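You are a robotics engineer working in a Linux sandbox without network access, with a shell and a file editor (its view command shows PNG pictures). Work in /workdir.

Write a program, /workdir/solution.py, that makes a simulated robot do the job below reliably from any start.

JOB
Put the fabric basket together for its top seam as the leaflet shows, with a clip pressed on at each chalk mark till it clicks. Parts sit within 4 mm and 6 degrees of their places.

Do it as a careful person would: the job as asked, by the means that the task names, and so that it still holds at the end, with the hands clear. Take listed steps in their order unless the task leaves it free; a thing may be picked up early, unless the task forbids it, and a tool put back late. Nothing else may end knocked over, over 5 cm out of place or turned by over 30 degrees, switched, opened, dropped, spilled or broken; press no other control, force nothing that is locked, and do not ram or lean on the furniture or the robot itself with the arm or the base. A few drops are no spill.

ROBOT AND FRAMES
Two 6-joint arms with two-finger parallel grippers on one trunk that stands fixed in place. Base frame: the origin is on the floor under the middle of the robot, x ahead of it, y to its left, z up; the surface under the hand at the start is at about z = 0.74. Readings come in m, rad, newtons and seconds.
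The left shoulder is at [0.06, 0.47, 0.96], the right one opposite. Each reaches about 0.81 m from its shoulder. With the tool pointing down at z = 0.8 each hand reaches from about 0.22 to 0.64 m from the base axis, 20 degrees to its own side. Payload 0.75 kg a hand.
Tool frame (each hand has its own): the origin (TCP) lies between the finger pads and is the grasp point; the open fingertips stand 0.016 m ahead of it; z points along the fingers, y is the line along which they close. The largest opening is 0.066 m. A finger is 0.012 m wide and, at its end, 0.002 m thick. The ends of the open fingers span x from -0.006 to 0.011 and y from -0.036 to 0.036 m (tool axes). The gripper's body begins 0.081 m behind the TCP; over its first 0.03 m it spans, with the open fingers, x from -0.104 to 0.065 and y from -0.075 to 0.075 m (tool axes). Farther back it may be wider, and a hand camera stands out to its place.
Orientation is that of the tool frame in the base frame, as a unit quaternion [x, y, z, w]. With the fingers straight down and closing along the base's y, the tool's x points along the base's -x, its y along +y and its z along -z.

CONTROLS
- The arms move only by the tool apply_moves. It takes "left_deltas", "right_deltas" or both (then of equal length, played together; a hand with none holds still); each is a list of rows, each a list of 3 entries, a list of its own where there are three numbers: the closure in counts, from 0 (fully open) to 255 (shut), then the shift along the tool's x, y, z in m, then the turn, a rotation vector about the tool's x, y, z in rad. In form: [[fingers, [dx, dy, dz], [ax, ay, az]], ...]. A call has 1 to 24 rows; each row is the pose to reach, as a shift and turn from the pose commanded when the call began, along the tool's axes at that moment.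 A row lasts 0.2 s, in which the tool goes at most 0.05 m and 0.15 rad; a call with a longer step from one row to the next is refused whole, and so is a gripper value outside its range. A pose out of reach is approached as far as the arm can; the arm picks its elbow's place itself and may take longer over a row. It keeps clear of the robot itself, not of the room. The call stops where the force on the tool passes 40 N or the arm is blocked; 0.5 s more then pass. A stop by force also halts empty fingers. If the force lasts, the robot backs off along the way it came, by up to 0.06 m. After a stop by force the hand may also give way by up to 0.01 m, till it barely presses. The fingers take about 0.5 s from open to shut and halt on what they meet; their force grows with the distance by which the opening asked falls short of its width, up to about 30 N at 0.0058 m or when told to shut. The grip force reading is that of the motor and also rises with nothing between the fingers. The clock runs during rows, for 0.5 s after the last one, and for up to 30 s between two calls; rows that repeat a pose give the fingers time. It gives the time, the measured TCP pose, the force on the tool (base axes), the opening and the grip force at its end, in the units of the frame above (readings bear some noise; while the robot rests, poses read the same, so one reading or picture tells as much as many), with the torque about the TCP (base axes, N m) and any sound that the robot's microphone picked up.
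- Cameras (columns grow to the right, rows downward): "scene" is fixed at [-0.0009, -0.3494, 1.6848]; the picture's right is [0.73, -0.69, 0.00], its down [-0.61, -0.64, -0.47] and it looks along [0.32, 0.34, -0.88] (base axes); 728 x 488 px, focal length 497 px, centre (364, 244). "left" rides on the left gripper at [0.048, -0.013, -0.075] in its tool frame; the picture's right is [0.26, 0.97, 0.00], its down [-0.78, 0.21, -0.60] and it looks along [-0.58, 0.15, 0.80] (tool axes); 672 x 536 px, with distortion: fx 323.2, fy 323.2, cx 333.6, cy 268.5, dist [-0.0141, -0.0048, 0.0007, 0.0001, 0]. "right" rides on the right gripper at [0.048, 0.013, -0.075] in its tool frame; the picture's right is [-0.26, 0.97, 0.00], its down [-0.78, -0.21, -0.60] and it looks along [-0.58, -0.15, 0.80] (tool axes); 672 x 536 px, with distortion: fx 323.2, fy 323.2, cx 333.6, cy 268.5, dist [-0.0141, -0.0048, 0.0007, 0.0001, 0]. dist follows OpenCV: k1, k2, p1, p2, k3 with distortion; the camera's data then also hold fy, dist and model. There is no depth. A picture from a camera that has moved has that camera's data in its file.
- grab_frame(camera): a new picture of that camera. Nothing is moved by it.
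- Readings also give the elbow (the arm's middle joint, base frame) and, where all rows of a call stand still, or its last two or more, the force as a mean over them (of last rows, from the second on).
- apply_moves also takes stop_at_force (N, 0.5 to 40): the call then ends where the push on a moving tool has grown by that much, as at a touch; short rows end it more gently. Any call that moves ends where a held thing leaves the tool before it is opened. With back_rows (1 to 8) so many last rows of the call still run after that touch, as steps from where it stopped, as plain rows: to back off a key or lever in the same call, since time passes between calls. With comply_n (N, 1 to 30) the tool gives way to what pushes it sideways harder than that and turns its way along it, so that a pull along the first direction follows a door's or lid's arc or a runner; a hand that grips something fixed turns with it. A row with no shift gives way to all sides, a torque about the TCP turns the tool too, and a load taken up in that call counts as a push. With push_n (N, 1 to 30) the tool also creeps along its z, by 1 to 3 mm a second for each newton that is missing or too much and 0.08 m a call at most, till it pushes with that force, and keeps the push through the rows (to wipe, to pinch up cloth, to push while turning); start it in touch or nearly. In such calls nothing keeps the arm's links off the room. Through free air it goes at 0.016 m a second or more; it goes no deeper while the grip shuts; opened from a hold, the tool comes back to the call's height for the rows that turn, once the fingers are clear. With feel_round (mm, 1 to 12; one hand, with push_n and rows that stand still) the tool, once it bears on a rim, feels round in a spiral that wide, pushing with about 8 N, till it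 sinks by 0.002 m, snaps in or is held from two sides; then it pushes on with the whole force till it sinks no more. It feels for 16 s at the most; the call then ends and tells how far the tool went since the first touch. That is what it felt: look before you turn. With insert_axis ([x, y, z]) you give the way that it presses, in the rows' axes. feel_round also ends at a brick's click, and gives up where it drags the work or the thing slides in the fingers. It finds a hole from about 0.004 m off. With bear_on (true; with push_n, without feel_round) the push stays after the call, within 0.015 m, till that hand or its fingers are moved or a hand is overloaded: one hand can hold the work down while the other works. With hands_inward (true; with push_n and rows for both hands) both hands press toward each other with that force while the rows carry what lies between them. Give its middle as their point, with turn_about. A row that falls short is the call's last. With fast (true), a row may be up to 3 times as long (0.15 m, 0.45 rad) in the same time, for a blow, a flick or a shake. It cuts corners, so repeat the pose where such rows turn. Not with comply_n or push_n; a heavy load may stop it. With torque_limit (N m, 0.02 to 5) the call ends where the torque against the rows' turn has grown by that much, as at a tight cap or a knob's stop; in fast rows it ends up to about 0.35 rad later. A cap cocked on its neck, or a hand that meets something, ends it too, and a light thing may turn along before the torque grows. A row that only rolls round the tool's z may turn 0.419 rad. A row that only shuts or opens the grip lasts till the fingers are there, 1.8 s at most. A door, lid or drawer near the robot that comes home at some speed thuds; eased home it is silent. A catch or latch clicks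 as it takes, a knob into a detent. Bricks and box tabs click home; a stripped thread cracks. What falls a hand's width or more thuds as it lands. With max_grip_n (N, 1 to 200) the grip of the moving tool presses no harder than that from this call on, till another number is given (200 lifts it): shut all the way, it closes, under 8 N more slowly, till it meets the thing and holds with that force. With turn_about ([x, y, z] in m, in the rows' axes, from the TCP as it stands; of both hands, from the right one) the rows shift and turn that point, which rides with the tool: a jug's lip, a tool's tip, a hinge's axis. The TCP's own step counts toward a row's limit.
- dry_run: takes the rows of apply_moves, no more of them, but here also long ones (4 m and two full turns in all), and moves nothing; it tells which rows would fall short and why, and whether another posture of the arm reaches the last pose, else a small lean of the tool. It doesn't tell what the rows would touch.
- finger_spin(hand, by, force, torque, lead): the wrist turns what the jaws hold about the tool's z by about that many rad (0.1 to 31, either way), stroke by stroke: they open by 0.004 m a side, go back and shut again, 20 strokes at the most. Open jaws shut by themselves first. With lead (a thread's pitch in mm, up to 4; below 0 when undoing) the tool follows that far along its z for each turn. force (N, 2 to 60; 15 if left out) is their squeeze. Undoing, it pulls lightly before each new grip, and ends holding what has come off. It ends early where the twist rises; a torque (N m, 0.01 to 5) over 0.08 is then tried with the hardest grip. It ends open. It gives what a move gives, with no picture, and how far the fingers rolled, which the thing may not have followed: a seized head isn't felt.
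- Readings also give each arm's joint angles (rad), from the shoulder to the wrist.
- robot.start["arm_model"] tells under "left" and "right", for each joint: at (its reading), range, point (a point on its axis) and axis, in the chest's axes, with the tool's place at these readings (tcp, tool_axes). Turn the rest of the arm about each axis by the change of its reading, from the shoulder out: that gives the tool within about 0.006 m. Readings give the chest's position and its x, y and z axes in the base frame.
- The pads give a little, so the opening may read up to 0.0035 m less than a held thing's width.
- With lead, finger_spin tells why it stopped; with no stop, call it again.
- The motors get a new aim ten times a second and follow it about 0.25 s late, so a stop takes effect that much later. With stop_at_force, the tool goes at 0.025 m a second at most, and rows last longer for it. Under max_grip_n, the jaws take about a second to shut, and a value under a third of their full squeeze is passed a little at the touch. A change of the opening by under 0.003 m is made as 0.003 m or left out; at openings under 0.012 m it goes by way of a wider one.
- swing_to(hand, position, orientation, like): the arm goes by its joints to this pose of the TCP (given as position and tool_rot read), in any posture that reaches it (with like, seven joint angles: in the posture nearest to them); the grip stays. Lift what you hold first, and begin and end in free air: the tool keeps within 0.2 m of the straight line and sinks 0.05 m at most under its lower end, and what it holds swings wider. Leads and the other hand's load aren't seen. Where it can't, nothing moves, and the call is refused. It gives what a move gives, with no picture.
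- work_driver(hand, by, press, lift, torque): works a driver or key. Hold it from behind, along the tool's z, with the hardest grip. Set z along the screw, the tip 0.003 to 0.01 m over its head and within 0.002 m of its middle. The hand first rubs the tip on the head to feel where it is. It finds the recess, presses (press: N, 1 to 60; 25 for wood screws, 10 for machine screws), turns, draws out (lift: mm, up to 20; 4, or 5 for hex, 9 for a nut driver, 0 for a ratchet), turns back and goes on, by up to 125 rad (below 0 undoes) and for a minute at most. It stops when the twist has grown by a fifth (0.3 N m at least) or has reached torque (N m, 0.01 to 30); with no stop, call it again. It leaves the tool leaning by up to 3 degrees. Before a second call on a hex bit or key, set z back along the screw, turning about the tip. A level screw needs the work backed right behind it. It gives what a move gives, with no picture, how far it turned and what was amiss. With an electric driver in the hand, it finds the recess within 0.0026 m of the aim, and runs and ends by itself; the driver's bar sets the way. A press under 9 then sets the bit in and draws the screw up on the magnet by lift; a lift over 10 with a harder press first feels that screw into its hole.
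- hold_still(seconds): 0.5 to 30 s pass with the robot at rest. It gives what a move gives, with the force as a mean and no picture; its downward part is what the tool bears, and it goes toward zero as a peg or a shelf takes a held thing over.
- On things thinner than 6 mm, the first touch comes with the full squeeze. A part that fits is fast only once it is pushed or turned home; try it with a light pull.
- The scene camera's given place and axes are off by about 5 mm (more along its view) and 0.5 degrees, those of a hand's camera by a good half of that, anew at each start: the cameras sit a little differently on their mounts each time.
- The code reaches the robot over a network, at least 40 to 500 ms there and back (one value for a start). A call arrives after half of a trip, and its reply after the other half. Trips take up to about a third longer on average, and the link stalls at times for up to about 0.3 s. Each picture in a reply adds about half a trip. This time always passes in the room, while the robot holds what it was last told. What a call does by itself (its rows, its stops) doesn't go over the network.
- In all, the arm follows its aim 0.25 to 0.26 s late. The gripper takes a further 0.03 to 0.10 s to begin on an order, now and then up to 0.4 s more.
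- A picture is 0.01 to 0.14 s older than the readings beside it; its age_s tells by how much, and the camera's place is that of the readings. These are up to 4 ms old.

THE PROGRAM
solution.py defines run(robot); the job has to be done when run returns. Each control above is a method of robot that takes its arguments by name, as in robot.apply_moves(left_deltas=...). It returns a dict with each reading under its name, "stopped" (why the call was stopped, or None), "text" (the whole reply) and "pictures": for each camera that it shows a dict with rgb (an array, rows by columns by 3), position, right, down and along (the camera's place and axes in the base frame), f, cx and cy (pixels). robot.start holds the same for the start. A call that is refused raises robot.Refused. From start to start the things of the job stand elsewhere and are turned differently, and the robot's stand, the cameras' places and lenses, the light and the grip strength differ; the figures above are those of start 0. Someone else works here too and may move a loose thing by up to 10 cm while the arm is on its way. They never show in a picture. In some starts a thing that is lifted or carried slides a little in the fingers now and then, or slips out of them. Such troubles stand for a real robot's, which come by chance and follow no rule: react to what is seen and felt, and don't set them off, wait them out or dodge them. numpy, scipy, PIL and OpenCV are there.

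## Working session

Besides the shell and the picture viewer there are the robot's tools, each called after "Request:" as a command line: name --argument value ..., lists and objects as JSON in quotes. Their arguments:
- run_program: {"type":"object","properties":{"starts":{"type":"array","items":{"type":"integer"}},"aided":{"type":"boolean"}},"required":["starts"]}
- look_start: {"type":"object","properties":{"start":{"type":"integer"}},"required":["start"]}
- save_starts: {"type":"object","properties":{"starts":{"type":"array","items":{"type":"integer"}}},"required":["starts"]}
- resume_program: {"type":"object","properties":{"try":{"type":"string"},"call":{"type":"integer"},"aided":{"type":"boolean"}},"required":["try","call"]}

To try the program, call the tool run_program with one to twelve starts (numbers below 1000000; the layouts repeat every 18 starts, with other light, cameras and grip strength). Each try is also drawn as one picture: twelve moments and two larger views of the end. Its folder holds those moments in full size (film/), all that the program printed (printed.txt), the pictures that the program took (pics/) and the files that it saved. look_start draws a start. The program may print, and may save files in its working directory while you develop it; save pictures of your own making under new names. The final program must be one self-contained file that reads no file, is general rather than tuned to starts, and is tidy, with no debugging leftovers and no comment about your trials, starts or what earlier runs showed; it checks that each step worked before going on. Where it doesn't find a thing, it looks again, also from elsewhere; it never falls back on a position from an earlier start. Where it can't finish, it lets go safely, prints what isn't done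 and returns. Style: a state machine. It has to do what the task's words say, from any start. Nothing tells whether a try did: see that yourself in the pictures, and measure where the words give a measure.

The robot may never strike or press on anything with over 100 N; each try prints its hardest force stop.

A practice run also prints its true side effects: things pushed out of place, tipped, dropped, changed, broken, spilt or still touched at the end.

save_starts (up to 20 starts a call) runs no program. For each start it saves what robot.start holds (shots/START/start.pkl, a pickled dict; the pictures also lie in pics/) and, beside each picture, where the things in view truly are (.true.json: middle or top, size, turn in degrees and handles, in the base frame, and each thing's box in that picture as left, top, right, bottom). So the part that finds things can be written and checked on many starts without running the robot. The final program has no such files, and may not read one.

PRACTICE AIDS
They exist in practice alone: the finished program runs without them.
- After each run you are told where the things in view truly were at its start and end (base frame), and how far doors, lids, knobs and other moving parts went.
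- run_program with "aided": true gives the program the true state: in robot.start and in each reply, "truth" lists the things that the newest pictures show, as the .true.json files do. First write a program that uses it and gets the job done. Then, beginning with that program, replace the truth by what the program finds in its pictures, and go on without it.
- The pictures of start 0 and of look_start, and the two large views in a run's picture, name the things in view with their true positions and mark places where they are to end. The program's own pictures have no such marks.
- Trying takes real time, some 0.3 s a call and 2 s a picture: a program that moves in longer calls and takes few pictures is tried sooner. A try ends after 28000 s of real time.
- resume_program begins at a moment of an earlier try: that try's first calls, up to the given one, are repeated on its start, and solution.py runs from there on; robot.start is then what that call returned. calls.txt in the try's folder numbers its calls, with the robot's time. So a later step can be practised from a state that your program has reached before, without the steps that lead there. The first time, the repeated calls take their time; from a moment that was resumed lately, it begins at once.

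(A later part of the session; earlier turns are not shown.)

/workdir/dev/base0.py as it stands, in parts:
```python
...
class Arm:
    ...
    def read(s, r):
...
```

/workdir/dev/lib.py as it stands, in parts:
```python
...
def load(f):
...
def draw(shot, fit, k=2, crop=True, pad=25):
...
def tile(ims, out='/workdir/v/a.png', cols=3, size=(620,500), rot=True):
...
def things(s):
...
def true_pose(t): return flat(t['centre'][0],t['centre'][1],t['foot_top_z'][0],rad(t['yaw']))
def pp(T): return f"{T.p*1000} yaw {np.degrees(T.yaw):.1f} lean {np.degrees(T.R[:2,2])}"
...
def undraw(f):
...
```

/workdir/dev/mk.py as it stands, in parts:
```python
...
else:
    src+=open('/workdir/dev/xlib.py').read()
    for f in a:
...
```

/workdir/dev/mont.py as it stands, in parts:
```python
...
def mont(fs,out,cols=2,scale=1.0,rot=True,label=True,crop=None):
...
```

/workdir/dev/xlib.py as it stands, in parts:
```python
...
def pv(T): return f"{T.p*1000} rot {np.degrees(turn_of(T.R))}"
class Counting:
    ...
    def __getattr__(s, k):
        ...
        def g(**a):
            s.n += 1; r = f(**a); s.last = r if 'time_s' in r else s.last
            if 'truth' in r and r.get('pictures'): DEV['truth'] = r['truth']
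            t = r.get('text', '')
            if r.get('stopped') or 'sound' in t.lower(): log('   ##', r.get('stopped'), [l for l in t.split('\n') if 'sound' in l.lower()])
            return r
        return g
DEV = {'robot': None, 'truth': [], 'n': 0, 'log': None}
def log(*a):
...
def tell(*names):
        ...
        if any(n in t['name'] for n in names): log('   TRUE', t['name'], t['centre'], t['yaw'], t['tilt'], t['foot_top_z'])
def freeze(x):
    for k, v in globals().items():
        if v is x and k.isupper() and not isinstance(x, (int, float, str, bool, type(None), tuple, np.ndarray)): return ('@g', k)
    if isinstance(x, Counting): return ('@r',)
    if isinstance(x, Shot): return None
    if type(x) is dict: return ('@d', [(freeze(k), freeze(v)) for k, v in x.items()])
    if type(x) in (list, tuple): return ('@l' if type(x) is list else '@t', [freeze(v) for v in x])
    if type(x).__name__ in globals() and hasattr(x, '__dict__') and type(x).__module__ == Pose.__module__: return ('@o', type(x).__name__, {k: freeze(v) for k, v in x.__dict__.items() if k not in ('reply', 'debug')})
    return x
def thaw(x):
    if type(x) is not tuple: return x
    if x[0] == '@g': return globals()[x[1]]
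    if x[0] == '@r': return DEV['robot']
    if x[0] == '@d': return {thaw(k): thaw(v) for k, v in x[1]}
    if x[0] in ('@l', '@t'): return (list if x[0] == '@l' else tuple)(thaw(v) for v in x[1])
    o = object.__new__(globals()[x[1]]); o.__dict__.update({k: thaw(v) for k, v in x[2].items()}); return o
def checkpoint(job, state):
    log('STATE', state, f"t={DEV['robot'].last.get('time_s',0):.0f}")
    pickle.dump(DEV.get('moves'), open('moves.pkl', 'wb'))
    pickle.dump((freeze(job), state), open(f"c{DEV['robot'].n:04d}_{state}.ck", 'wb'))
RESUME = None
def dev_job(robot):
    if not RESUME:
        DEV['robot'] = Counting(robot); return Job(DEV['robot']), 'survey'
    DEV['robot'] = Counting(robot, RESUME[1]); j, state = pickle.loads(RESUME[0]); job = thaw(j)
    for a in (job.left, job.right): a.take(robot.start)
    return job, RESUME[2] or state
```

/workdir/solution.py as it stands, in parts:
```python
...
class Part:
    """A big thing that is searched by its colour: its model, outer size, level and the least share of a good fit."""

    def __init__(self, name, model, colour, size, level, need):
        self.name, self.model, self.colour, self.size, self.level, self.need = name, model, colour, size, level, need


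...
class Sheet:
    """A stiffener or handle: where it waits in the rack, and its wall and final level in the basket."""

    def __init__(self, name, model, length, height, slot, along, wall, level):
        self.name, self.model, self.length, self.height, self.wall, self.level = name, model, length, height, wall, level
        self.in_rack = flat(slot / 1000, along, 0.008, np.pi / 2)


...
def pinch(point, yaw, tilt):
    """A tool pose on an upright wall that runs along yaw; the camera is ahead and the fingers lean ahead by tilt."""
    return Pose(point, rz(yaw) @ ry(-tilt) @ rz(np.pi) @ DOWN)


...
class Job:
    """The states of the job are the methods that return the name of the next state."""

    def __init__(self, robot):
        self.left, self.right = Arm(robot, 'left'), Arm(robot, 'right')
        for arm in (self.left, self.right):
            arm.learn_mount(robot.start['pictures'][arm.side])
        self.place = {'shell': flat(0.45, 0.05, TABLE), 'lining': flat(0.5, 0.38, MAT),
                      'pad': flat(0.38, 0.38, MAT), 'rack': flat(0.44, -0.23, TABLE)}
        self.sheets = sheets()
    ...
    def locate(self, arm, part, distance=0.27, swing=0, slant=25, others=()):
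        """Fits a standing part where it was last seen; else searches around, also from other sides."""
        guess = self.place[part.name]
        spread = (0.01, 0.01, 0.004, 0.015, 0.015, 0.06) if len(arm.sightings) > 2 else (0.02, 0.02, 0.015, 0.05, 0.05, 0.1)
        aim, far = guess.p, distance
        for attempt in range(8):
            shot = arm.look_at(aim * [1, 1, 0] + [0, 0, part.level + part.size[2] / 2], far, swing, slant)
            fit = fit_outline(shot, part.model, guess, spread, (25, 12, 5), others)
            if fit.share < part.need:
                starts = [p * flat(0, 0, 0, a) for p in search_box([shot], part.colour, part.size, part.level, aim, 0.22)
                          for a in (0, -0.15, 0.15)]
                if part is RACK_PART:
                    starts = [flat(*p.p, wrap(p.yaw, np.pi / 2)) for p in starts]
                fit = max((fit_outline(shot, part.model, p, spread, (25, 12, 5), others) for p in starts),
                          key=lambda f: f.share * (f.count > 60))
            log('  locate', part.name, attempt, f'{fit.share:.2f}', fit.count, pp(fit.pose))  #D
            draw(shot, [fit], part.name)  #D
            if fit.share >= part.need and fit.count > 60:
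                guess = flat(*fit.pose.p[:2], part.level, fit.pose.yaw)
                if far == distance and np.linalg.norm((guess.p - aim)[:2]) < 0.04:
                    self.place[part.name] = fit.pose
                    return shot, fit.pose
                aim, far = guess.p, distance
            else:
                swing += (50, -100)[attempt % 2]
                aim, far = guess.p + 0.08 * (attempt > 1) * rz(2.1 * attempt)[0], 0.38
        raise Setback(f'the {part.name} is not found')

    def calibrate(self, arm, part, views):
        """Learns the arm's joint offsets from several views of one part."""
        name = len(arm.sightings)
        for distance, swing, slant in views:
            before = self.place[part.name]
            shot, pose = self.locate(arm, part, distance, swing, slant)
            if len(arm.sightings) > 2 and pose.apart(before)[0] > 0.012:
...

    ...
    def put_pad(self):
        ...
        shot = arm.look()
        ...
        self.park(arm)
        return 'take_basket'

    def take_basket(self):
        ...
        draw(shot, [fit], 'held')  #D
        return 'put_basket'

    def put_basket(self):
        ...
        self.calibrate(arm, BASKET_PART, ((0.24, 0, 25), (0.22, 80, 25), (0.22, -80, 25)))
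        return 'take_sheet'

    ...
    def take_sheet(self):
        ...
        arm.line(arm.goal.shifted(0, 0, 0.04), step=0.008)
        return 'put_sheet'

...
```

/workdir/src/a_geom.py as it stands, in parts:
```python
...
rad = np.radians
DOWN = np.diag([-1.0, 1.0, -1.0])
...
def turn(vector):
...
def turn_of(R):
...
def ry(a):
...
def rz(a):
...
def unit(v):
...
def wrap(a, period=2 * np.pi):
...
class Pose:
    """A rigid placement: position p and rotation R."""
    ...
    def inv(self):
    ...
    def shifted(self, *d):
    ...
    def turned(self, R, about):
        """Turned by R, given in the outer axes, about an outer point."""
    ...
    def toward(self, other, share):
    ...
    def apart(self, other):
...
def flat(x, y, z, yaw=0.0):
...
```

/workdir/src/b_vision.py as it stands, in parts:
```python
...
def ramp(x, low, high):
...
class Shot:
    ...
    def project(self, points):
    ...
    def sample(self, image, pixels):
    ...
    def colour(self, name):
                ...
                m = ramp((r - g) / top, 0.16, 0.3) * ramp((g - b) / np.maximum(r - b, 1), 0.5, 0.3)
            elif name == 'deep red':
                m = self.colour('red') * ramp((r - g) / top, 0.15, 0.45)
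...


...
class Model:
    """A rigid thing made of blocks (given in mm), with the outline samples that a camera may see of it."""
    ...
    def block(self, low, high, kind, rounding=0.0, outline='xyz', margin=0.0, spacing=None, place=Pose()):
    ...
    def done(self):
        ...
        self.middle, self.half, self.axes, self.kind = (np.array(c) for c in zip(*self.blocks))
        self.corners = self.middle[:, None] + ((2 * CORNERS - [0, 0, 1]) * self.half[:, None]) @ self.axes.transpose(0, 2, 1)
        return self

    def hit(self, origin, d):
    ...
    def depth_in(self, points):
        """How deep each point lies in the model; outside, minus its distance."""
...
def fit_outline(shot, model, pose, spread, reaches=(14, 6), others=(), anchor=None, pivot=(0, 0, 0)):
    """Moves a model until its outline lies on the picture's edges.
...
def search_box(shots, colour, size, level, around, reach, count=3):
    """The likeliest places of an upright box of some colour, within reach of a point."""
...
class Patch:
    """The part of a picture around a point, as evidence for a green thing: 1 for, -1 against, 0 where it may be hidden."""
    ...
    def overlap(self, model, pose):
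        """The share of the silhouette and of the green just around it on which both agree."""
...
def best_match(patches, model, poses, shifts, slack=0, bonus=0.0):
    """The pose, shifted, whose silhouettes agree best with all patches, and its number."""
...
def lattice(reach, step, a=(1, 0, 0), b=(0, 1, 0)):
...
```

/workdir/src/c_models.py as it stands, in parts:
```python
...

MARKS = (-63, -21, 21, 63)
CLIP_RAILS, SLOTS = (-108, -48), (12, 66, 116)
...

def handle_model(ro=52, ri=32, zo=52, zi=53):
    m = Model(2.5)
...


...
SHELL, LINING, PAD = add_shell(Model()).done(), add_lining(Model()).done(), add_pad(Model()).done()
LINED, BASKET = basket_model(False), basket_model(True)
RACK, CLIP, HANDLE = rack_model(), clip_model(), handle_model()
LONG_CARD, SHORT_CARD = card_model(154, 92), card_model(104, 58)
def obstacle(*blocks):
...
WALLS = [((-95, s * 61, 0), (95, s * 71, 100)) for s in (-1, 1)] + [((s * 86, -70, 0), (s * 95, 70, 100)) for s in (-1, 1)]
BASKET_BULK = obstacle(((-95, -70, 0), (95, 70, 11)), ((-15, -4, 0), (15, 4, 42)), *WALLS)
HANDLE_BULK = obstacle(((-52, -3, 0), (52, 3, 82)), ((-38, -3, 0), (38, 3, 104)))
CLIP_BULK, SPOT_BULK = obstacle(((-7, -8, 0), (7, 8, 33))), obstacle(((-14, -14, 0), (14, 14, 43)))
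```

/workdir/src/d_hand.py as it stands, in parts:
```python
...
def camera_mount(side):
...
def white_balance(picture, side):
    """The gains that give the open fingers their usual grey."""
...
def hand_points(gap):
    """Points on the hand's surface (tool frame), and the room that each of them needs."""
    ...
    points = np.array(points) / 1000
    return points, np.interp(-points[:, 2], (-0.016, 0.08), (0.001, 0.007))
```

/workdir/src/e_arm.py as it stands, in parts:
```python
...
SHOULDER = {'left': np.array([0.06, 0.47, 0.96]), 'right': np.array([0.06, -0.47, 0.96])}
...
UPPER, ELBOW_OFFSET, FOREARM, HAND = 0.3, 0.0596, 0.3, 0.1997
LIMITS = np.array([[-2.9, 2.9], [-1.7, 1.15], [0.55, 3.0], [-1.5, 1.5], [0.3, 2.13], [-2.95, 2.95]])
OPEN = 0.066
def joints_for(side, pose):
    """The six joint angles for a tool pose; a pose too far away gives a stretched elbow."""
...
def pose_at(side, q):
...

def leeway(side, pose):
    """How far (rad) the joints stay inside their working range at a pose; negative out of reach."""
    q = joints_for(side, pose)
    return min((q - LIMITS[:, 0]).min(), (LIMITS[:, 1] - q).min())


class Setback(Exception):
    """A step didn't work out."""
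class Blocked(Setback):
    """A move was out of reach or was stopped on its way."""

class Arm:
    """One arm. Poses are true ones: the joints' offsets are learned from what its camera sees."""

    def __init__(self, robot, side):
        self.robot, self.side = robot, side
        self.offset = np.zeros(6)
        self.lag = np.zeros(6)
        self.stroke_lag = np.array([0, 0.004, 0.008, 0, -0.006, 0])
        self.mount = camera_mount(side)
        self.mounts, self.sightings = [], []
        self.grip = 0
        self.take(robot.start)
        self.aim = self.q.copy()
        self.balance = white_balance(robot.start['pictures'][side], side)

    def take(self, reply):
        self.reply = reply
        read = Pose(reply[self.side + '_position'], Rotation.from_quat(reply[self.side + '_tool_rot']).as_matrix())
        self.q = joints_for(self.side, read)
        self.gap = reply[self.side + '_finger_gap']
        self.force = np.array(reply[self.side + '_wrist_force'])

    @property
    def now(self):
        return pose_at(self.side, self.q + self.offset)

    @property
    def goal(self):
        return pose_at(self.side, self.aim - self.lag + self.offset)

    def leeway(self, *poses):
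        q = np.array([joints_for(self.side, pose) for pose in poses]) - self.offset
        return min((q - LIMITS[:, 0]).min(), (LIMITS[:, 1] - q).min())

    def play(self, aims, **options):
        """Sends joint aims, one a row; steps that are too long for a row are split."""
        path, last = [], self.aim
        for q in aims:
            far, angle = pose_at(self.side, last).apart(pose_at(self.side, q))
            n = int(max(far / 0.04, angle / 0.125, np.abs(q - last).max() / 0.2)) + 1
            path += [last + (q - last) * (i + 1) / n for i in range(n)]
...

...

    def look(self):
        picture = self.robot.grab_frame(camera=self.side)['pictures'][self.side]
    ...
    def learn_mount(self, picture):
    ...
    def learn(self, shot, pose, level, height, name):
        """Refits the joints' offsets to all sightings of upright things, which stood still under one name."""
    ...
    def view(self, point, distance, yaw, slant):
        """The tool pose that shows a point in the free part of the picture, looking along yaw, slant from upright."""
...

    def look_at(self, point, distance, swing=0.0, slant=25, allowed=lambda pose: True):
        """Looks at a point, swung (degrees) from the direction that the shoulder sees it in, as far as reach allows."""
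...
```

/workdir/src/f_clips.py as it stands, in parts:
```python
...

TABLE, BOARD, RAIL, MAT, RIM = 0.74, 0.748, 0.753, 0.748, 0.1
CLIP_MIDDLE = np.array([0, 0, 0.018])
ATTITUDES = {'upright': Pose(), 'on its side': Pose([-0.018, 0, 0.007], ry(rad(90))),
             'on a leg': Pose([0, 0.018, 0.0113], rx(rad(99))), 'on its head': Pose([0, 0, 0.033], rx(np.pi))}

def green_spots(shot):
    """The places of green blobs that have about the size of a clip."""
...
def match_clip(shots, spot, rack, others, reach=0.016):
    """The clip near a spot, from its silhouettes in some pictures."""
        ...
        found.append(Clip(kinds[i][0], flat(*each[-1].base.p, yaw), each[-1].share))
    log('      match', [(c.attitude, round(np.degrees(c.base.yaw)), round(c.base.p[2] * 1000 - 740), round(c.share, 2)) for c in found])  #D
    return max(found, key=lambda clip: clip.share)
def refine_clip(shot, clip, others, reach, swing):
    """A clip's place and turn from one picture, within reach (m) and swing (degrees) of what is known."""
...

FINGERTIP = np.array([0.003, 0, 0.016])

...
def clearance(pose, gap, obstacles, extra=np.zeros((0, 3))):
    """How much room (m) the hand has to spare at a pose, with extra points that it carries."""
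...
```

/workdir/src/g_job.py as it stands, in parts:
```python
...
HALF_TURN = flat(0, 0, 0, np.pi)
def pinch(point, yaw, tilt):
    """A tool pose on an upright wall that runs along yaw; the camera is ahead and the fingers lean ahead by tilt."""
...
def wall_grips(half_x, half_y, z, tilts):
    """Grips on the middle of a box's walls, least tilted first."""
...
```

```bash
cd /workdir && cat > dev/t36.py <<'E'
exec(open('/workdir/dev/lib.py').read())
def lw(side,*ps): return min(leeway(side,p) for p in ps)
for s in range(18):
    T={t['name']:t for t in things(s)}
    try: shell,lin,pad=[true_pose(T[k]) for k in ('basket shell','striped lining','base pad')]
    except KeyError as e: print(s,'missing',e); continue
    out=[]
    o=[(t,h,shell*f) for t in (0,12,-12,24,-24,35,-35) for h in wall_grips(0.0873,0.0623,0.088,(t,)) for f in (Pose(),HALF_TURN)]
    ok=[(t,np.round(h.p[:2]*1000)) for t,h,e in o if lw('left',lin*h,(lin*h).shifted(0,0,0.05),(e*h).shifted(0,0,0.13),e*h)>0.04]
    out.append(f"lin {len(ok)} tilt {ok[0][0] if ok else None}")
    ok=[]
    for t in (0,10,-10,20,-20,28,-28,35,-35):
        for a in (0,np.pi):
            for f in (Pose(),HALF_TURN):
                h=pinch([0,0,0.03],a,rad(t)); e=shell*f
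                if lw('left',pad*h,(pad*h).shifted(0,0,0.05),(e*h).shifted(0,0,0.125),e*h)>0.02:
                    z=next((z for z in range(7,90,2) if clearance((e*h).shifted(0,0,z/1000),0.03,[(obstacle(*WALLS),shell)])>0),None); ok.append((t,z))
    out.append(f"pad {ok[:3]}")
    ok=[t for t in (0,12,-12,20,-20,28,-28,35,-35,42,-42) for h in wall_grips(0.0905,0.0655,0.09,(t,)) if lw('right',shell*h,(shell*h).shifted(0,0,0.06))>0.02]
    out.append(f"basket {ok[:4]}")
    print(s,np.round(shell.p[:2]*1000),np.round(lin.p[:2]*1000),round(np.degrees(lin.yaw)),np.round(pad.p[:2]*1000),round(np.degrees(pad.yaw)),*out)
E
python3 dev/t36.py
```

```text
0 [435.  65.] [470. 367.] -99 [322. 390.] -99 lin 45 tilt 0 pad [(0, 7), (0, 7), (0, 7)] basket [0, 0, 12, -12]
1 [415.  81.] [517. 458.] 120 [334. 374.] -89 lin 64 tilt 0 pad [(0, 7), (0, 7), (0, 7)] basket [12, 12, -12, -12]
2 [480.  38.] [566. 418.] 138 [379. 324.] -88 lin 24 tilt 0 pad [(10, 7), (10, 7), (-10, 7)] basket [12, 12, -12, -12]
3 [440.  83.] [490. 365.] -94 [301. 312.] -103 lin 51 tilt 0 pad [(0, 7), (0, 7), (0, 7)] basket [12, -12, 20, 20]
4 [496.  75.] [571. 364.] -93 [422. 372.] -93 lin 24 tilt 0 pad [(10, 7), (10, 7), (-10, 7)] basket [28, -28, 35, 35]
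5 [488.  72.] [579. 353.] -70 [415. 352.] -89 lin 18 tilt 0 pad [(10, 7), (10, 7), (-10, 7)] basket [20, -20, 28, 28]
6 [507.  80.] [583. 353.] -88 [415. 320.] -88 lin 13 tilt 0 pad [(10, 7), (10, 7), (-10, 7)] basket [28, -28, 35, 35]
7 [428.  70.] [475. 358.] -97 [326. 375.] -97 lin 51 tilt 0 pad [(0, 7), (0, 7), (0, 7)] basket [12, 12, -12, -12]
8 [435.  94.] [519. 454.] 77 [331. 370.] -90 lin 50 tilt 0 pad [(0, 7), (0, 7), (0, 7)] basket [20, -20, 28, 28]
9 [463.  27.] [518. 317.] -95 [369. 329.] -95 lin 26 tilt 0 pad [(20, 17), (20, 17), (-20, 35)] basket [0, 0, 12, 12]
10 [450.  69.] [532. 357.] -90 [382. 356.] -90 lin 40 tilt 0 pad [(0, 7), (0, 7), (0, 7)] basket [12, -12, 20, 20]
11 [435.  81.] [471. 411.] -95 [319. 368.] -90 lin 51 tilt 0 pad [(0, 7), (0, 7), (0, 7)] basket [12, -12, 20, 20]
12 [411.  62.] [495. 444.] 87 [325. 384.] -100 lin 55 tilt 0 pad [(0, 7), (0, 7), (0, 7)] basket [0, 0, 12, 12]
13 [445.  53.] [557. 411.] 9 [373. 385.] -96 lin 32 tilt 0 pad [(0, 7), (0, 7), (0, 7)] basket [0, 0, 12, -12]
14 [482.  47.] [521. 313.] -92 [371. 319.] -92 lin 23 tilt 0 pad [(10, 7), (10, 7), (-10, 7)] basket [12, -12, 20, 20]
15 [437.  62.] [485. 391.] -91 [317. 343.] 108 lin 46 tilt 0 pad [(0, 7), (0, 7), (0, 7)] basket [0, 0, 12, -12]
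16 [485.  13.] [531. 320.] -90 [366. 410.] -67 lin 22 tilt 0 pad [(20, 17), (20, 17), (-20, 35)] basket [12, 12, -12, -12]
17 [485.  47.] [562. 321.] -86 [381. 315.] -88 lin 17 tilt 0 pad [(10, 7), (10, 7), (-10, 7)] basket [12, -12, 20, 20]
```

```bash
cd /workdir && python3 -c "
import pickle;s=pickle.load(open('shots/0/start.pkl','rb'))
m=s['arm_model']['right']
print([(j['range']) for j in m['joints']] if 'joints' in m else m)" | cut -c1-900; grep -n 'in hand\|hold\|locate' runs/015_start0/log.txt | sed -n 9,30p | cut -c1-200
```

```text
{'at': [0.57282, 0.03578, 0.0, 1.58109, -0.00035, 1.54078, 0.56898], 'range': [[-3.05433, 3.05433], [-1.81514, 1.22173], [0.0, 0.0], [0.03491, 3.10669], [-3.05433, 3.05433], [-1.8326, 2.19911], [-3.05433, 3.05433]], 'point': [[0.06, -0.47, -0.048], [0.06, -0.47, 0.0], [0.06, -0.47, 0.0], [0.119, -0.4319, 0.2977], [0.2869, -0.3236, 0.2885], [0.3709, -0.2695, 0.2838], [0.3695, -0.2704, 0.1791]], 'axis': [[0.0, 0.0, 1.0], [-0.542, 0.8404, 0.0], [0.0, 0.0, 0.0], [-0.542, 0.8404, 0.0], [0.8395, 0.5414, -0.0461], [-0.542, 0.8404, -0.0003], [-0.0133, -0.0089, -0.9999]], 'slides': [False, False, False, False, False, False, False], 'tcp': [0.3683, -0.2713, 0.0841], 'tool_axes': [[-0.9999, -0.003, 0.0125], [-0.0031, 1.0, -0.0089], [-0.0125, -0.0089, -0.9999]]}
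17:[21]   locate shell 0 0.86 200 [439.21  62.1  741.72] yaw 87.3 lean [-0.45 -0.14]
20:[23]   locate lining 0 0.94 153 [474.86 362.   748.7 ] yaw 81.2 lean [-0.37  0.06]
24:[29]   hold [87.3  0.  88. ] rot [127.28 127.28   0.  ] [ 1.44 -0.5   0.02] rot [ 0.    0.08 -0.05] 0.002
25:[31]   in hand 0.8571428571428571 12 [ 0.7  -1.56  1.12] rot [-0.09  0.3   0.02]
27:[33]   in hand 0.8666666666666667 13 [-1.47 -1.36  0.47] rot [-0.29  0.25  0.23] 0.0 0 [0. 0. 0.] rot [0. 0. 0.]
31:[43]   locate shell 0 0.90 262 [438.73  61.81 739.48] yaw 87.8 lean [0.07 0.  ]
33:[45]   locate pad 0 0.98 139 [325.91 387.79 753.02] yaw 81.0 lean [-0.03  0.13]
34:[47]   locate pad 1 0.98 155 [325.66 388.25 753.04] yaw 81.0 lean [-0.05 -0.02]
38:[53]   hold [ 0.  0. 30.] rot [180.  -0.   0.] [-0.67  0.13 -0.21] rot [ 0.14 -0.12  0.52] 0.0039
39:[55]   in hand 0.9574468085106383 45 [-0.04  0.12 -0.27] rot [-0.02  0.26  0.56]
41:[57]   in hand 0.8 28 [-0.84  0.24 -0.14] rot [0.01 0.16 0.06] 0.8181818181818182 27 [-1.07  0.91  0.43] rot [ 0.04  0.03 -0.6 ]
45:[67]   locate shell 0 0.74 220 [439.86  60.23 741.59] yaw 87.5 lean [ 0.11 -0.05]
47:[70]   locate shell 0 0.90 293 [440.35  56.79 739.11] yaw 86.8 lean [-0.35  0.18]
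49:[74]   hold [-90.5   0.   90. ] rot [ 120.95 -120.95   12.71] [-0.27 -0.02 -1.06] rot [ 0.36 -0.22  0.34] 0.0083
50:[76]   in hand 0.9672131147540983 59 [-1.44  1.58 -1.97] rot [ 0.15  1.   -0.12]
52:[85]   locate shell 0 0.96 310 [ 435.85 -479.12  739.3 ] yaw -0.4 lean [0.17 0.08]
54:[87]   locate shell 0 0.90 291 [ 436.22 -478.44  740.2 ] yaw -0.4 lean [-0.09  0.14]
56:[90]   locate shell 0 0.87 287 [ 435.08 -478.37  739.92] yaw -0.3 lean [ 0.46 -0.04]
62:[98]   hold [41.  0. 89.] rot [180.  -0.   0.] [ 0.84 -0.09 -1.16] rot [-0.21  0.24  0.12] 0.0013
85:[123]   locate shell 0 0.87 262 [ 435.85 -478.56  739.99] yaw -0.7 lean [0.12 0.23]
97:[130]   hold [41.  0. 89.] rot [180.  -0.   0.] [ 0.23  1.08 -0.29] rot [-0.21  0.19  0.32] 0.0013
111:[147]   locate shell 0 0.84 237 [ 435.87 -479.61  739.78] yaw -0.7 lean [0.14 0.01]
```

```bash
cd /workdir && cat > dev/t37.py <<'E'
exec(open('/workdir/dev/lib.py').read())
print({t['name']:(t['size'],t['foot_top_z']) for t in things(0)})
S=[undraw(f'runs/015_start0/{n}.pkl') for n in ('d0045_pad','d0047_pad','d0055_held')]
def make(a,b,h,tw,tt,th):
    m=Model().block((-a,-b,0),(a,b,h),'red',1.5,'xy',3); return m.block((-tw,-tt,h),(tw,tt,th),'tab',1,spacing=2).done()
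ims=[]
for sh,P in S:
    f=fit_outline(sh,PAD,P[0],(0.01,)*3+(0.02,)*3,(5,)); print(pp(f.pose),f.share,f.count,pp(sh.camera)); ims.append(draw(sh,f))
    f=fit_outline(sh,make(85,60,4,13,2,34),P[0].shifted(0,0,-0.004),(0.01,)*3+(0.02,)*3,(5,)); print('  big',pp(f.pose),f.share,f.count)
tile(ims,size=(480,400))
E
python3 dev/t37.py
```

```text
{'basket shell': ([0.19, 0.14, 0.1], [0.74, 0.84]), 'striped lining': ([0.183, 0.133, 0.096], [0.748, 0.844]), 'base pad': ([0.167, 0.117, 0.034], [0.748, 0.782]), 'long stiffener': ([0.154, 0.002, 0.092], [0.748, 0.84]), 'short stiffener': ([0.104, 0.002, 0.058], [0.748, 0.806]), 'basket handle': ([0.104, 0.002, 0.104], [0.748, 0.852]), 'binding clip': ([0.014, 0.016, 0.033], [0.748, 0.781])}
[325.9  387.81 753.06] yaw 81.0 lean [-0.02  0.16] 0.9788732394366197 139 [284.74 378.63 951.77] yaw 88.6 lean [34.19 -0.95]
  big [326.56 387.95 749.36] yaw 81.0 lean [0.37 0.01] 0.993006993006993 142
[325.65 388.24 753.07] yaw 81.0 lean [-0.04 -0.03] 0.9620253164556962 152 [231.7  390.04 949.11] yaw 87.5 lean [34.3  -1.91]
  big [327.68 388.15 749.22] yaw 81.0 lean [ 0.57 -0.13] 0.925 148
[321.38 389.28 776.59] yaw 81.2 lean [ 1.66 -0.17] 0.9565217391304348 44 [317.3  441.5  888.45] yaw 5.9 lean [  2.8 -33.7]
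  big [321.49 389.04 773.69] yaw 81.2 lean [ 1.34 -0.13] 0.9375 45
```

View /workdir/v/a.png

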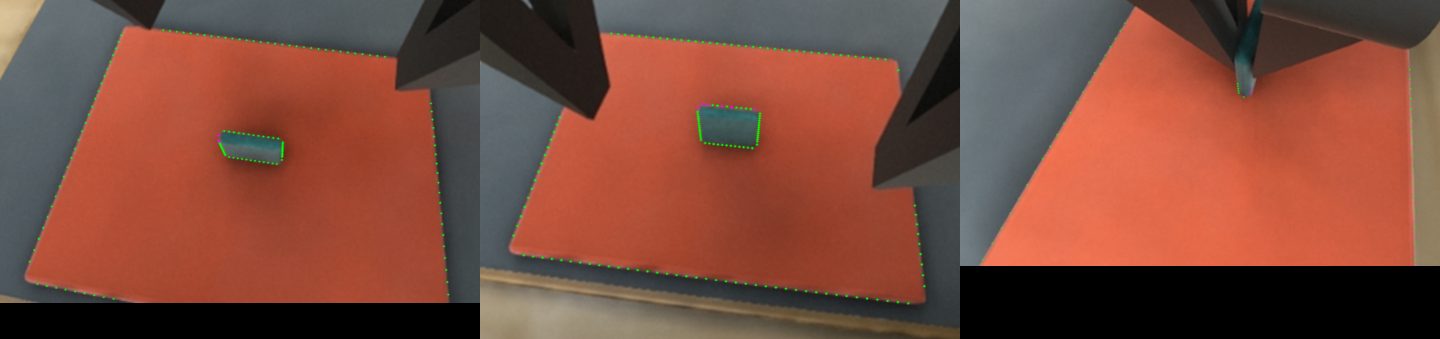

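```bash
cd /workdir && python3 - <<'E'
exec(open('/workdir/dev/lib.py').read())
ims=[cv2.imread(f'shots/{s}/pics/000_scene.png')[230:,430:] for s in (0,2,4,9,13,16)]
mont(ims+[cv2.rotate(cv2.resize(cv2.imread(f'runs/015_start0/{n}.jpg'),(298,238)),cv2.ROTATE_180) for n in ('d0085_shell','d0087_shell','d0090_shell','d0002_rack')],'v/a.png',5,1,False)
E
```

```text
(no output)
```

View /workdir/v/a.png

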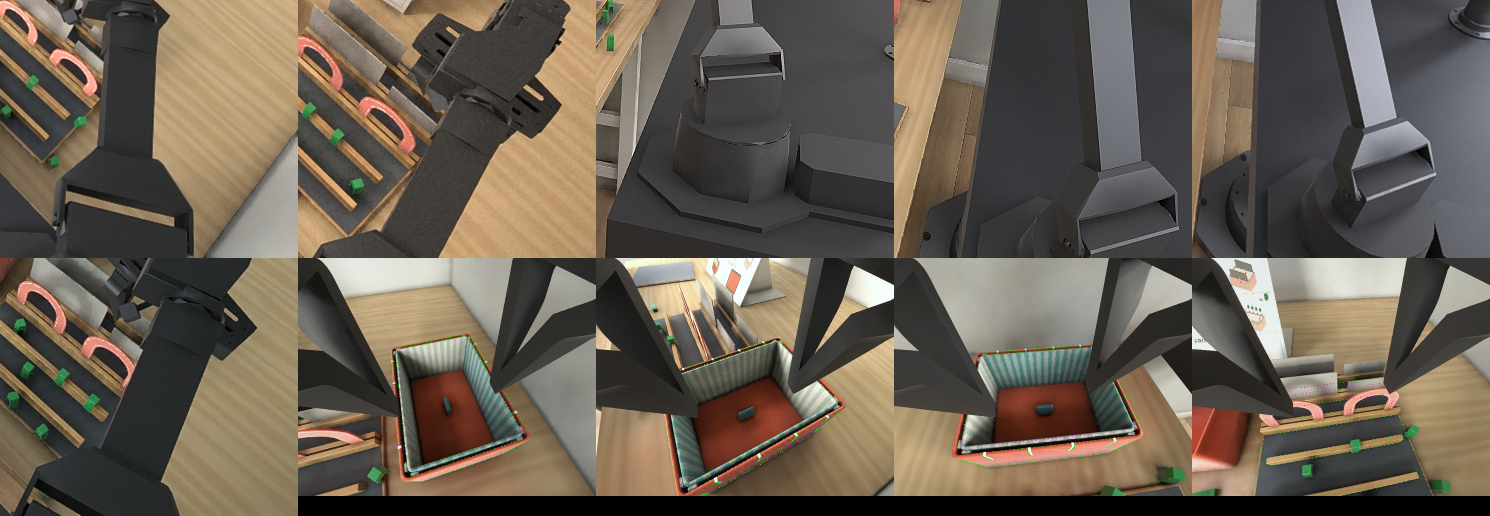

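```bash
cd /workdir && cp -r src dev/src_v1 && python3 - <<'E'
p='src/e_arm.py'; s=open(p).read()
s=s.replace("LIMITS = np.array([[-2.9, 2.9], [-1.7, 1.15], [0.55, 3.0], [-1.5, 1.5], [0.3, 2.13], [-2.95, 2.95]])",
"""LIMITS = np.array([[-2.9, 2.9], [-1.7, 1.15], [0.55, 3.0], [-2.0, 2.0], [0.3, 2.12], [-2.96, 2.96]])
STICKING = np.array([0.0026, 0.0102, 0.0078, 0.004, 0.0037, 0.003])  # rad that an aim must lead a joint to move it
STIFFNESS = np.array([300, 300, 300, 100, 100, 100])  # N m / rad""")
a=s.index("class Arm:"); b=s.index("    def look(self):")
s=s[:a]+'''class Arm:
    """One arm. Poses are true ones: the joints' offsets are learned from what its camera sees."""

    def __init__(self, robot, side, scene):
        self.robot, self.side, self.scene = robot, side, scene
        self.offset = np.zeros(6)
        self.mount = camera_mount(side)
        self.mounts, self.sightings = [], []
        self.grip, self.load, self.held = 0, None, None
        self.take(robot.start)
        self.restart()
        self.balance = white_balance(robot.start['pictures'][side], side)
        self.learn_mount(robot.start['pictures'][side])

    def take(self, reply):
        read = Pose(reply[self.side + '_position'], Rotation.from_quat(reply[self.side + '_tool_rot']).as_matrix())
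        self.q = joints_for(self.side, read)
        self.gap = reply[self.side + '_finger_gap']
        self.force = np.array(reply[self.side + '_wrist_force'])
        self.heard = str(reply.get('heard', ''))

    def restart(self):
        """Takes the measured joints as the commanded ones."""
        self.want, self.aim = self.q.copy(), self.q.copy()
        self.way, self.bias, self.biases = np.zeros(6), np.zeros(6), []

    @property
    def now(self):
        return pose_at(self.side, self.q + self.offset)

    @property
    def goal(self):
        return pose_at(self.side, self.want + self.offset)

    def joints(self, pose):
        return joints_for(self.side, pose) - self.offset

    def leeway(self, *poses):
        """How far (rad) the joints stay inside their working range at the poses; negative out of reach."""
        q = np.array([self.joints(pose) for pose in poses])
        return min((q - LIMITS[:, 0]).min(), (LIMITS[:, 1] - q).min())

    def room(self, pose, obstacles):
        """The room to spare around the hand and its load."""
        carried = self.held(self.load.P[::len(self.load.P) // 150 + 1]) if self.load else np.zeros((0, 3))
        return clearance(pose, round(self.gap, 3), obstacles, carried)

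    # ------------------------------------------------------------ moving

    def aims_for(self, path):
        """The aims that make the joints follow a path: each leads its joint by the friction's share."""
        aims = []
        for q in path:
            self.way = np.clip(self.way + (q - self.want) / 0.001, -1, 1)
            self.want = q
            aims.append(q + self.bias + STICKING * self.way)
        return aims

    def send(self, aims, **options):
        """Plays joint aims, one a row; steps that are too long for a row are split."""
        path, last = [], self.aim
        for q in aims:
            far, angle = pose_at(self.side, last).apart(pose_at(self.side, q))
            n = int(max(far / 0.045, angle / 0.135, np.abs(q - last).max() / 0.2)) + 1
            path += [last + (q - last) * (i + 1) / n for i in range(n)]
            last = q
        for first in range(0, len(path), 24):
            part = path[first:first + 24]
            back = pose_at(self.side, self.aim).inv()
            steps = [back * pose_at(self.side, q) for q in part]
            rows = [[self.grip, s.p.tolist(), turn_of(s.R).tolist()] for s in steps]
            reply = self.robot.apply_moves(**{self.side + '_deltas': rows}, **options)
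            self.take(reply)
            DEV.setdefault('moves', []).append((DEV['robot'].n, self.side, np.array([self.aim] + part), self.q, self.force, self.grip, self.want))  #D
            self.aim = part[-1]
            if reply['stopped']:
                self.restart()
                raise Blocked(reply['stopped'])

    def straight(self, start, pose, step):
        if self.leeway(pose) < min(-0.05, self.leeway(start)):
            raise Blocked('out of reach')
        far, angle = start.apart(pose)
        n = int(max(far, 0.25 * angle) / step) + 1
        return [self.joints(start.toward(pose, (i + 1) / n)) for i in range(n)]

    def line(self, *poses, step=0.02, **options):
        """Straight moves through the poses, with at most `step` metres a row."""
        path = sum((self.straight(a, b, step) for a, b in zip((self.goal,) + poses, poses)), [])
        self.send(self.aims_for(path), **options)

    def raised(self, pose, height):
        """The pose at a height or above it, drawn toward the shoulder where reach demands it."""
        high = pose.shifted(0, 0, max(0, height - pose.p[2]))
        inward = unit((SHOULDER[self.side] - pose.p) * [1, 1, 0])
        need = min(0, self.leeway(pose))
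        return max((high.shifted(inward * d) for d in np.arange(0, 0.2, 0.005)), key=lambda p: min(need, self.leeway(p)))

    def rise(self, by, step=0.008):
        self.line(self.raised(self.goal, self.goal.p[2] + by), step=step)

    def travel(self, pose, step=0.035):
        """Up to the lowest height that is free, across by the joints and down again."""
        start, obstacles = self.goal, self.scene.obstacles(self)
        for height in np.arange(min(start.p[2], pose.p[2]), 1.07, 0.015):
            ends = self.raised(start, height), self.raised(pose, height)
            a, b = self.joints(ends[0]), self.joints(ends[1])
            n = int(max(ends[0].apart(ends[1])[0], 0.27 * np.abs(a - b).max()) / step) + 1
            across = [a + (b - a) * i / n for i in range(n + 1)]
            if all(self.room(pose_at(self.side, q + self.offset), obstacles) > 0.015 for q in across):
                break
        up, down = self.straight(start, ends[0], step), self.straight(ends[1], pose, step)
        aims = self.aims_for(up)
        if self.biases:
            self.bias = min(self.biases, key=lambda known: np.abs(known[0] - down[-1]) @ [2, 2, 2, 1, 1, 0.3])[1]
        self.send(aims + self.aims_for(across[1:] + down[n > 0 and ends[1].p[2] == pose.p[2]:]))

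    def arrive(self, pose, point=(0, 0, 0), within=0.001, weights=np.diag([1, 1, 0.6]), rise=0.02, tries=3):
        """Comes down onto a pose by a short stroke, which friction lets repeat well, till `point` is on its place."""
        q, top = self.joints(pose), self.raised(pose, pose.p[2] + rise)
        onward = np.where(self.joints(pose.shifted(0, 0, -0.01)) - q > -0.0005, 1, -1)
        run_up = onward * np.array([0.005, 0.003, 0.005, 0.008, 0.006, 0.012])
        stroke = [self.joints(top.toward(pose, s)) - (1 - s) * run_up for s in (0, 0.25, 0.5, 0.7, 0.87, 1)]
        for _ in range(tries):
            self.send(self.aims_for(self.straight(self.goal, top, 0.02)[:-1] + stroke[:1] + stroke))
            now = self.now
            miss, twist = pose(point) - now(point), turn_of(pose.R @ now.R.T)
            log('      stroke', (weights @ miss) * 1000, twist * 1000)  #D
            if np.linalg.norm(weights @ miss) < within and np.linalg.norm(twist) < 0.009:
                break
            twist *= ramp(np.linalg.norm(twist), 0.002, 0.008)
            self.bias = self.bias + 0.9 * (self.joints(pose.turned(turn(twist), pose(point)).shifted(miss)) - q)
        self.biases = [(q, self.bias)] + self.biases[:40]
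        if np.linalg.norm(miss) > 0.006:
            self.bias, self.biases = np.zeros(6), []
            raise Blocked('something is in the way')

    def sink(self, *poses, step=0.002, **options):
        """Goes down through the poses; a setback if the load stays behind."""
        self.line(*poses, step=step, **options)
        log('      sink', (self.now.p - self.goal.p) * 1000, turn_of(self.now.R @ self.goal.R.T) * 1000, self.force)  #D
        if self.now.p[2] - self.goal.p[2] > 0.0025 and self.force[2] > 5.5:
            raise Blocked('it does not go in')

    def press(self, *newtons):
        """Pushes straight down with one force after the other, a row each."""
        drop = np.array([self.goal.p[2] - pose_at(self.side, self.want + self.offset + 1e-4 * e).p[2] for e in np.eye(6)])
        rest, = self.aims_for([self.want])
        self.send([rest + force * drop / 1e-4 / STIFFNESS for force in newtons])

    def fingers(self, gap):
        grip = int(round(255 * (1 - gap / OPEN)))
        if gap > 0:
            self.load = self.held = None
        if grip != self.grip:
            self.grip = grip
            self.send([self.aim] * 2)

    @property
    def holding(self):
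        return self.load is not None and self.gap > 0.0006

    # ------------------------------------------------------------ looking

'''+s[b:]
s=s.replace('''def leeway(side, pose):
    """How far (rad) the joints stay inside their working range at a pose; negative out of reach."""
    q = joints_for(side, pose)
    return min((q - LIMITS[:, 0]).min(), (LIMITS[:, 1] - q).min())


''','')
a=s.index("    def look_at(")
s=s[:a]+'''    def look_at(self, point, distance, swing=0.0, slant=25):
        """Looks at a point, swung (degrees) from the direction that the shoulder sees it in, as far as there is room."""
        outward, obstacles = np.arctan2(*(point - SHOULDER[self.side])[1::-1]), self.scene.obstacles(self)
        changes = [(a, b, c) for a in range(-180, 180, 20) for b in range(-25, 40, 5) for c in (1, 1.25, 1.6)]
        for a, b, c in sorted(changes, key=lambda x: np.hypot(x[0] / 2, x[1]) + 45 * (x[2] - 1)):
            pose = self.view(point, distance * c, outward + rad(swing + a), rad(slant + b))
            if self.leeway(pose, pose.shifted(0, 0, 0.02)) > 0.08 and self.room(pose, obstacles) > 0.018:
                self.travel(pose)
                return self.look()
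        raise Blocked('there is no place to look from')
'''
s=s.replace("self.aims_for(across[1:] + down[n > 0 and ends[1].p[2] == pose.p[2]:])","self.aims_for(across[1:] + down)")
open(p,'w').write(s)

p='src/f_clips.py'; s=open(p).read()
a=s.index("FINGERTIP =")
s=s[:a]+'''def held_clip(shot, tool, held):
    """Where a clip sits between the pads, which let it slide and turn only in their plane."""
    guess = tool * held
    middle, angles = guess(CLIP_MIDDLE), np.arange(-32, 33, 4)
    shifts = lattice(0.009, 0.00075, tool.R[:, 0], tool.R[:, 2])
    patch = Patch(shot, middle, 2)
    pose, _ = best_match([patch], CLIP, [guess.turned(turn(rad(a) * tool.R[:, 1]), middle) for a in angles], shifts,
                         bonus=-1500 * np.linalg.norm(shifts, axis=1) - 0.6 * np.abs(angles)[:, None])
    fit = fit_outline(shot, CLIP, pose, (0.001, 0.001, 0.001, 0.02, 0.02, 0.01), (3,), pivot=CLIP_MIDDLE)
    fit.share = patch.overlap(CLIP, fit.pose)
    return fit


FINGERTIP = np.array([0.003, 0, 0.016])


def clip_grip(closing, lean):
    """A tool pose in a clip's frame. closing 0 or 180: across its legs; lean 0: from over its head (degrees)."""
    R = rz(rad(closing)) @ ry(rad(lean)) @ DOWN
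    if closing % 180:
        aim = [0, 0, 0.025] + 0.002 * R[:, 2]
    else:
        aim = [0, 0, 0.0255] if abs(lean) <= 20 else [0, 0, 0.014] + 0.002 * R[:, 2]
    return Pose(aim - R @ FINGERTIP, R)


CLIP_GRIPS = [clip_grip(closing, lean) for closing in (0, 180, 90, 270)
              for lean in (range(-115, 116, 5) if closing % 180 else range(-180, 180, 5))]


def slope(tool):
    """How far (degrees) the fingers are from pointing straight down."""
    return 180 - np.degrees(tool.tilt)
'''
s=s.replace("TABLE, BOARD, RAIL, MAT, RIM = 0.74, 0.748, 0.753, 0.748, 0.1\n","")
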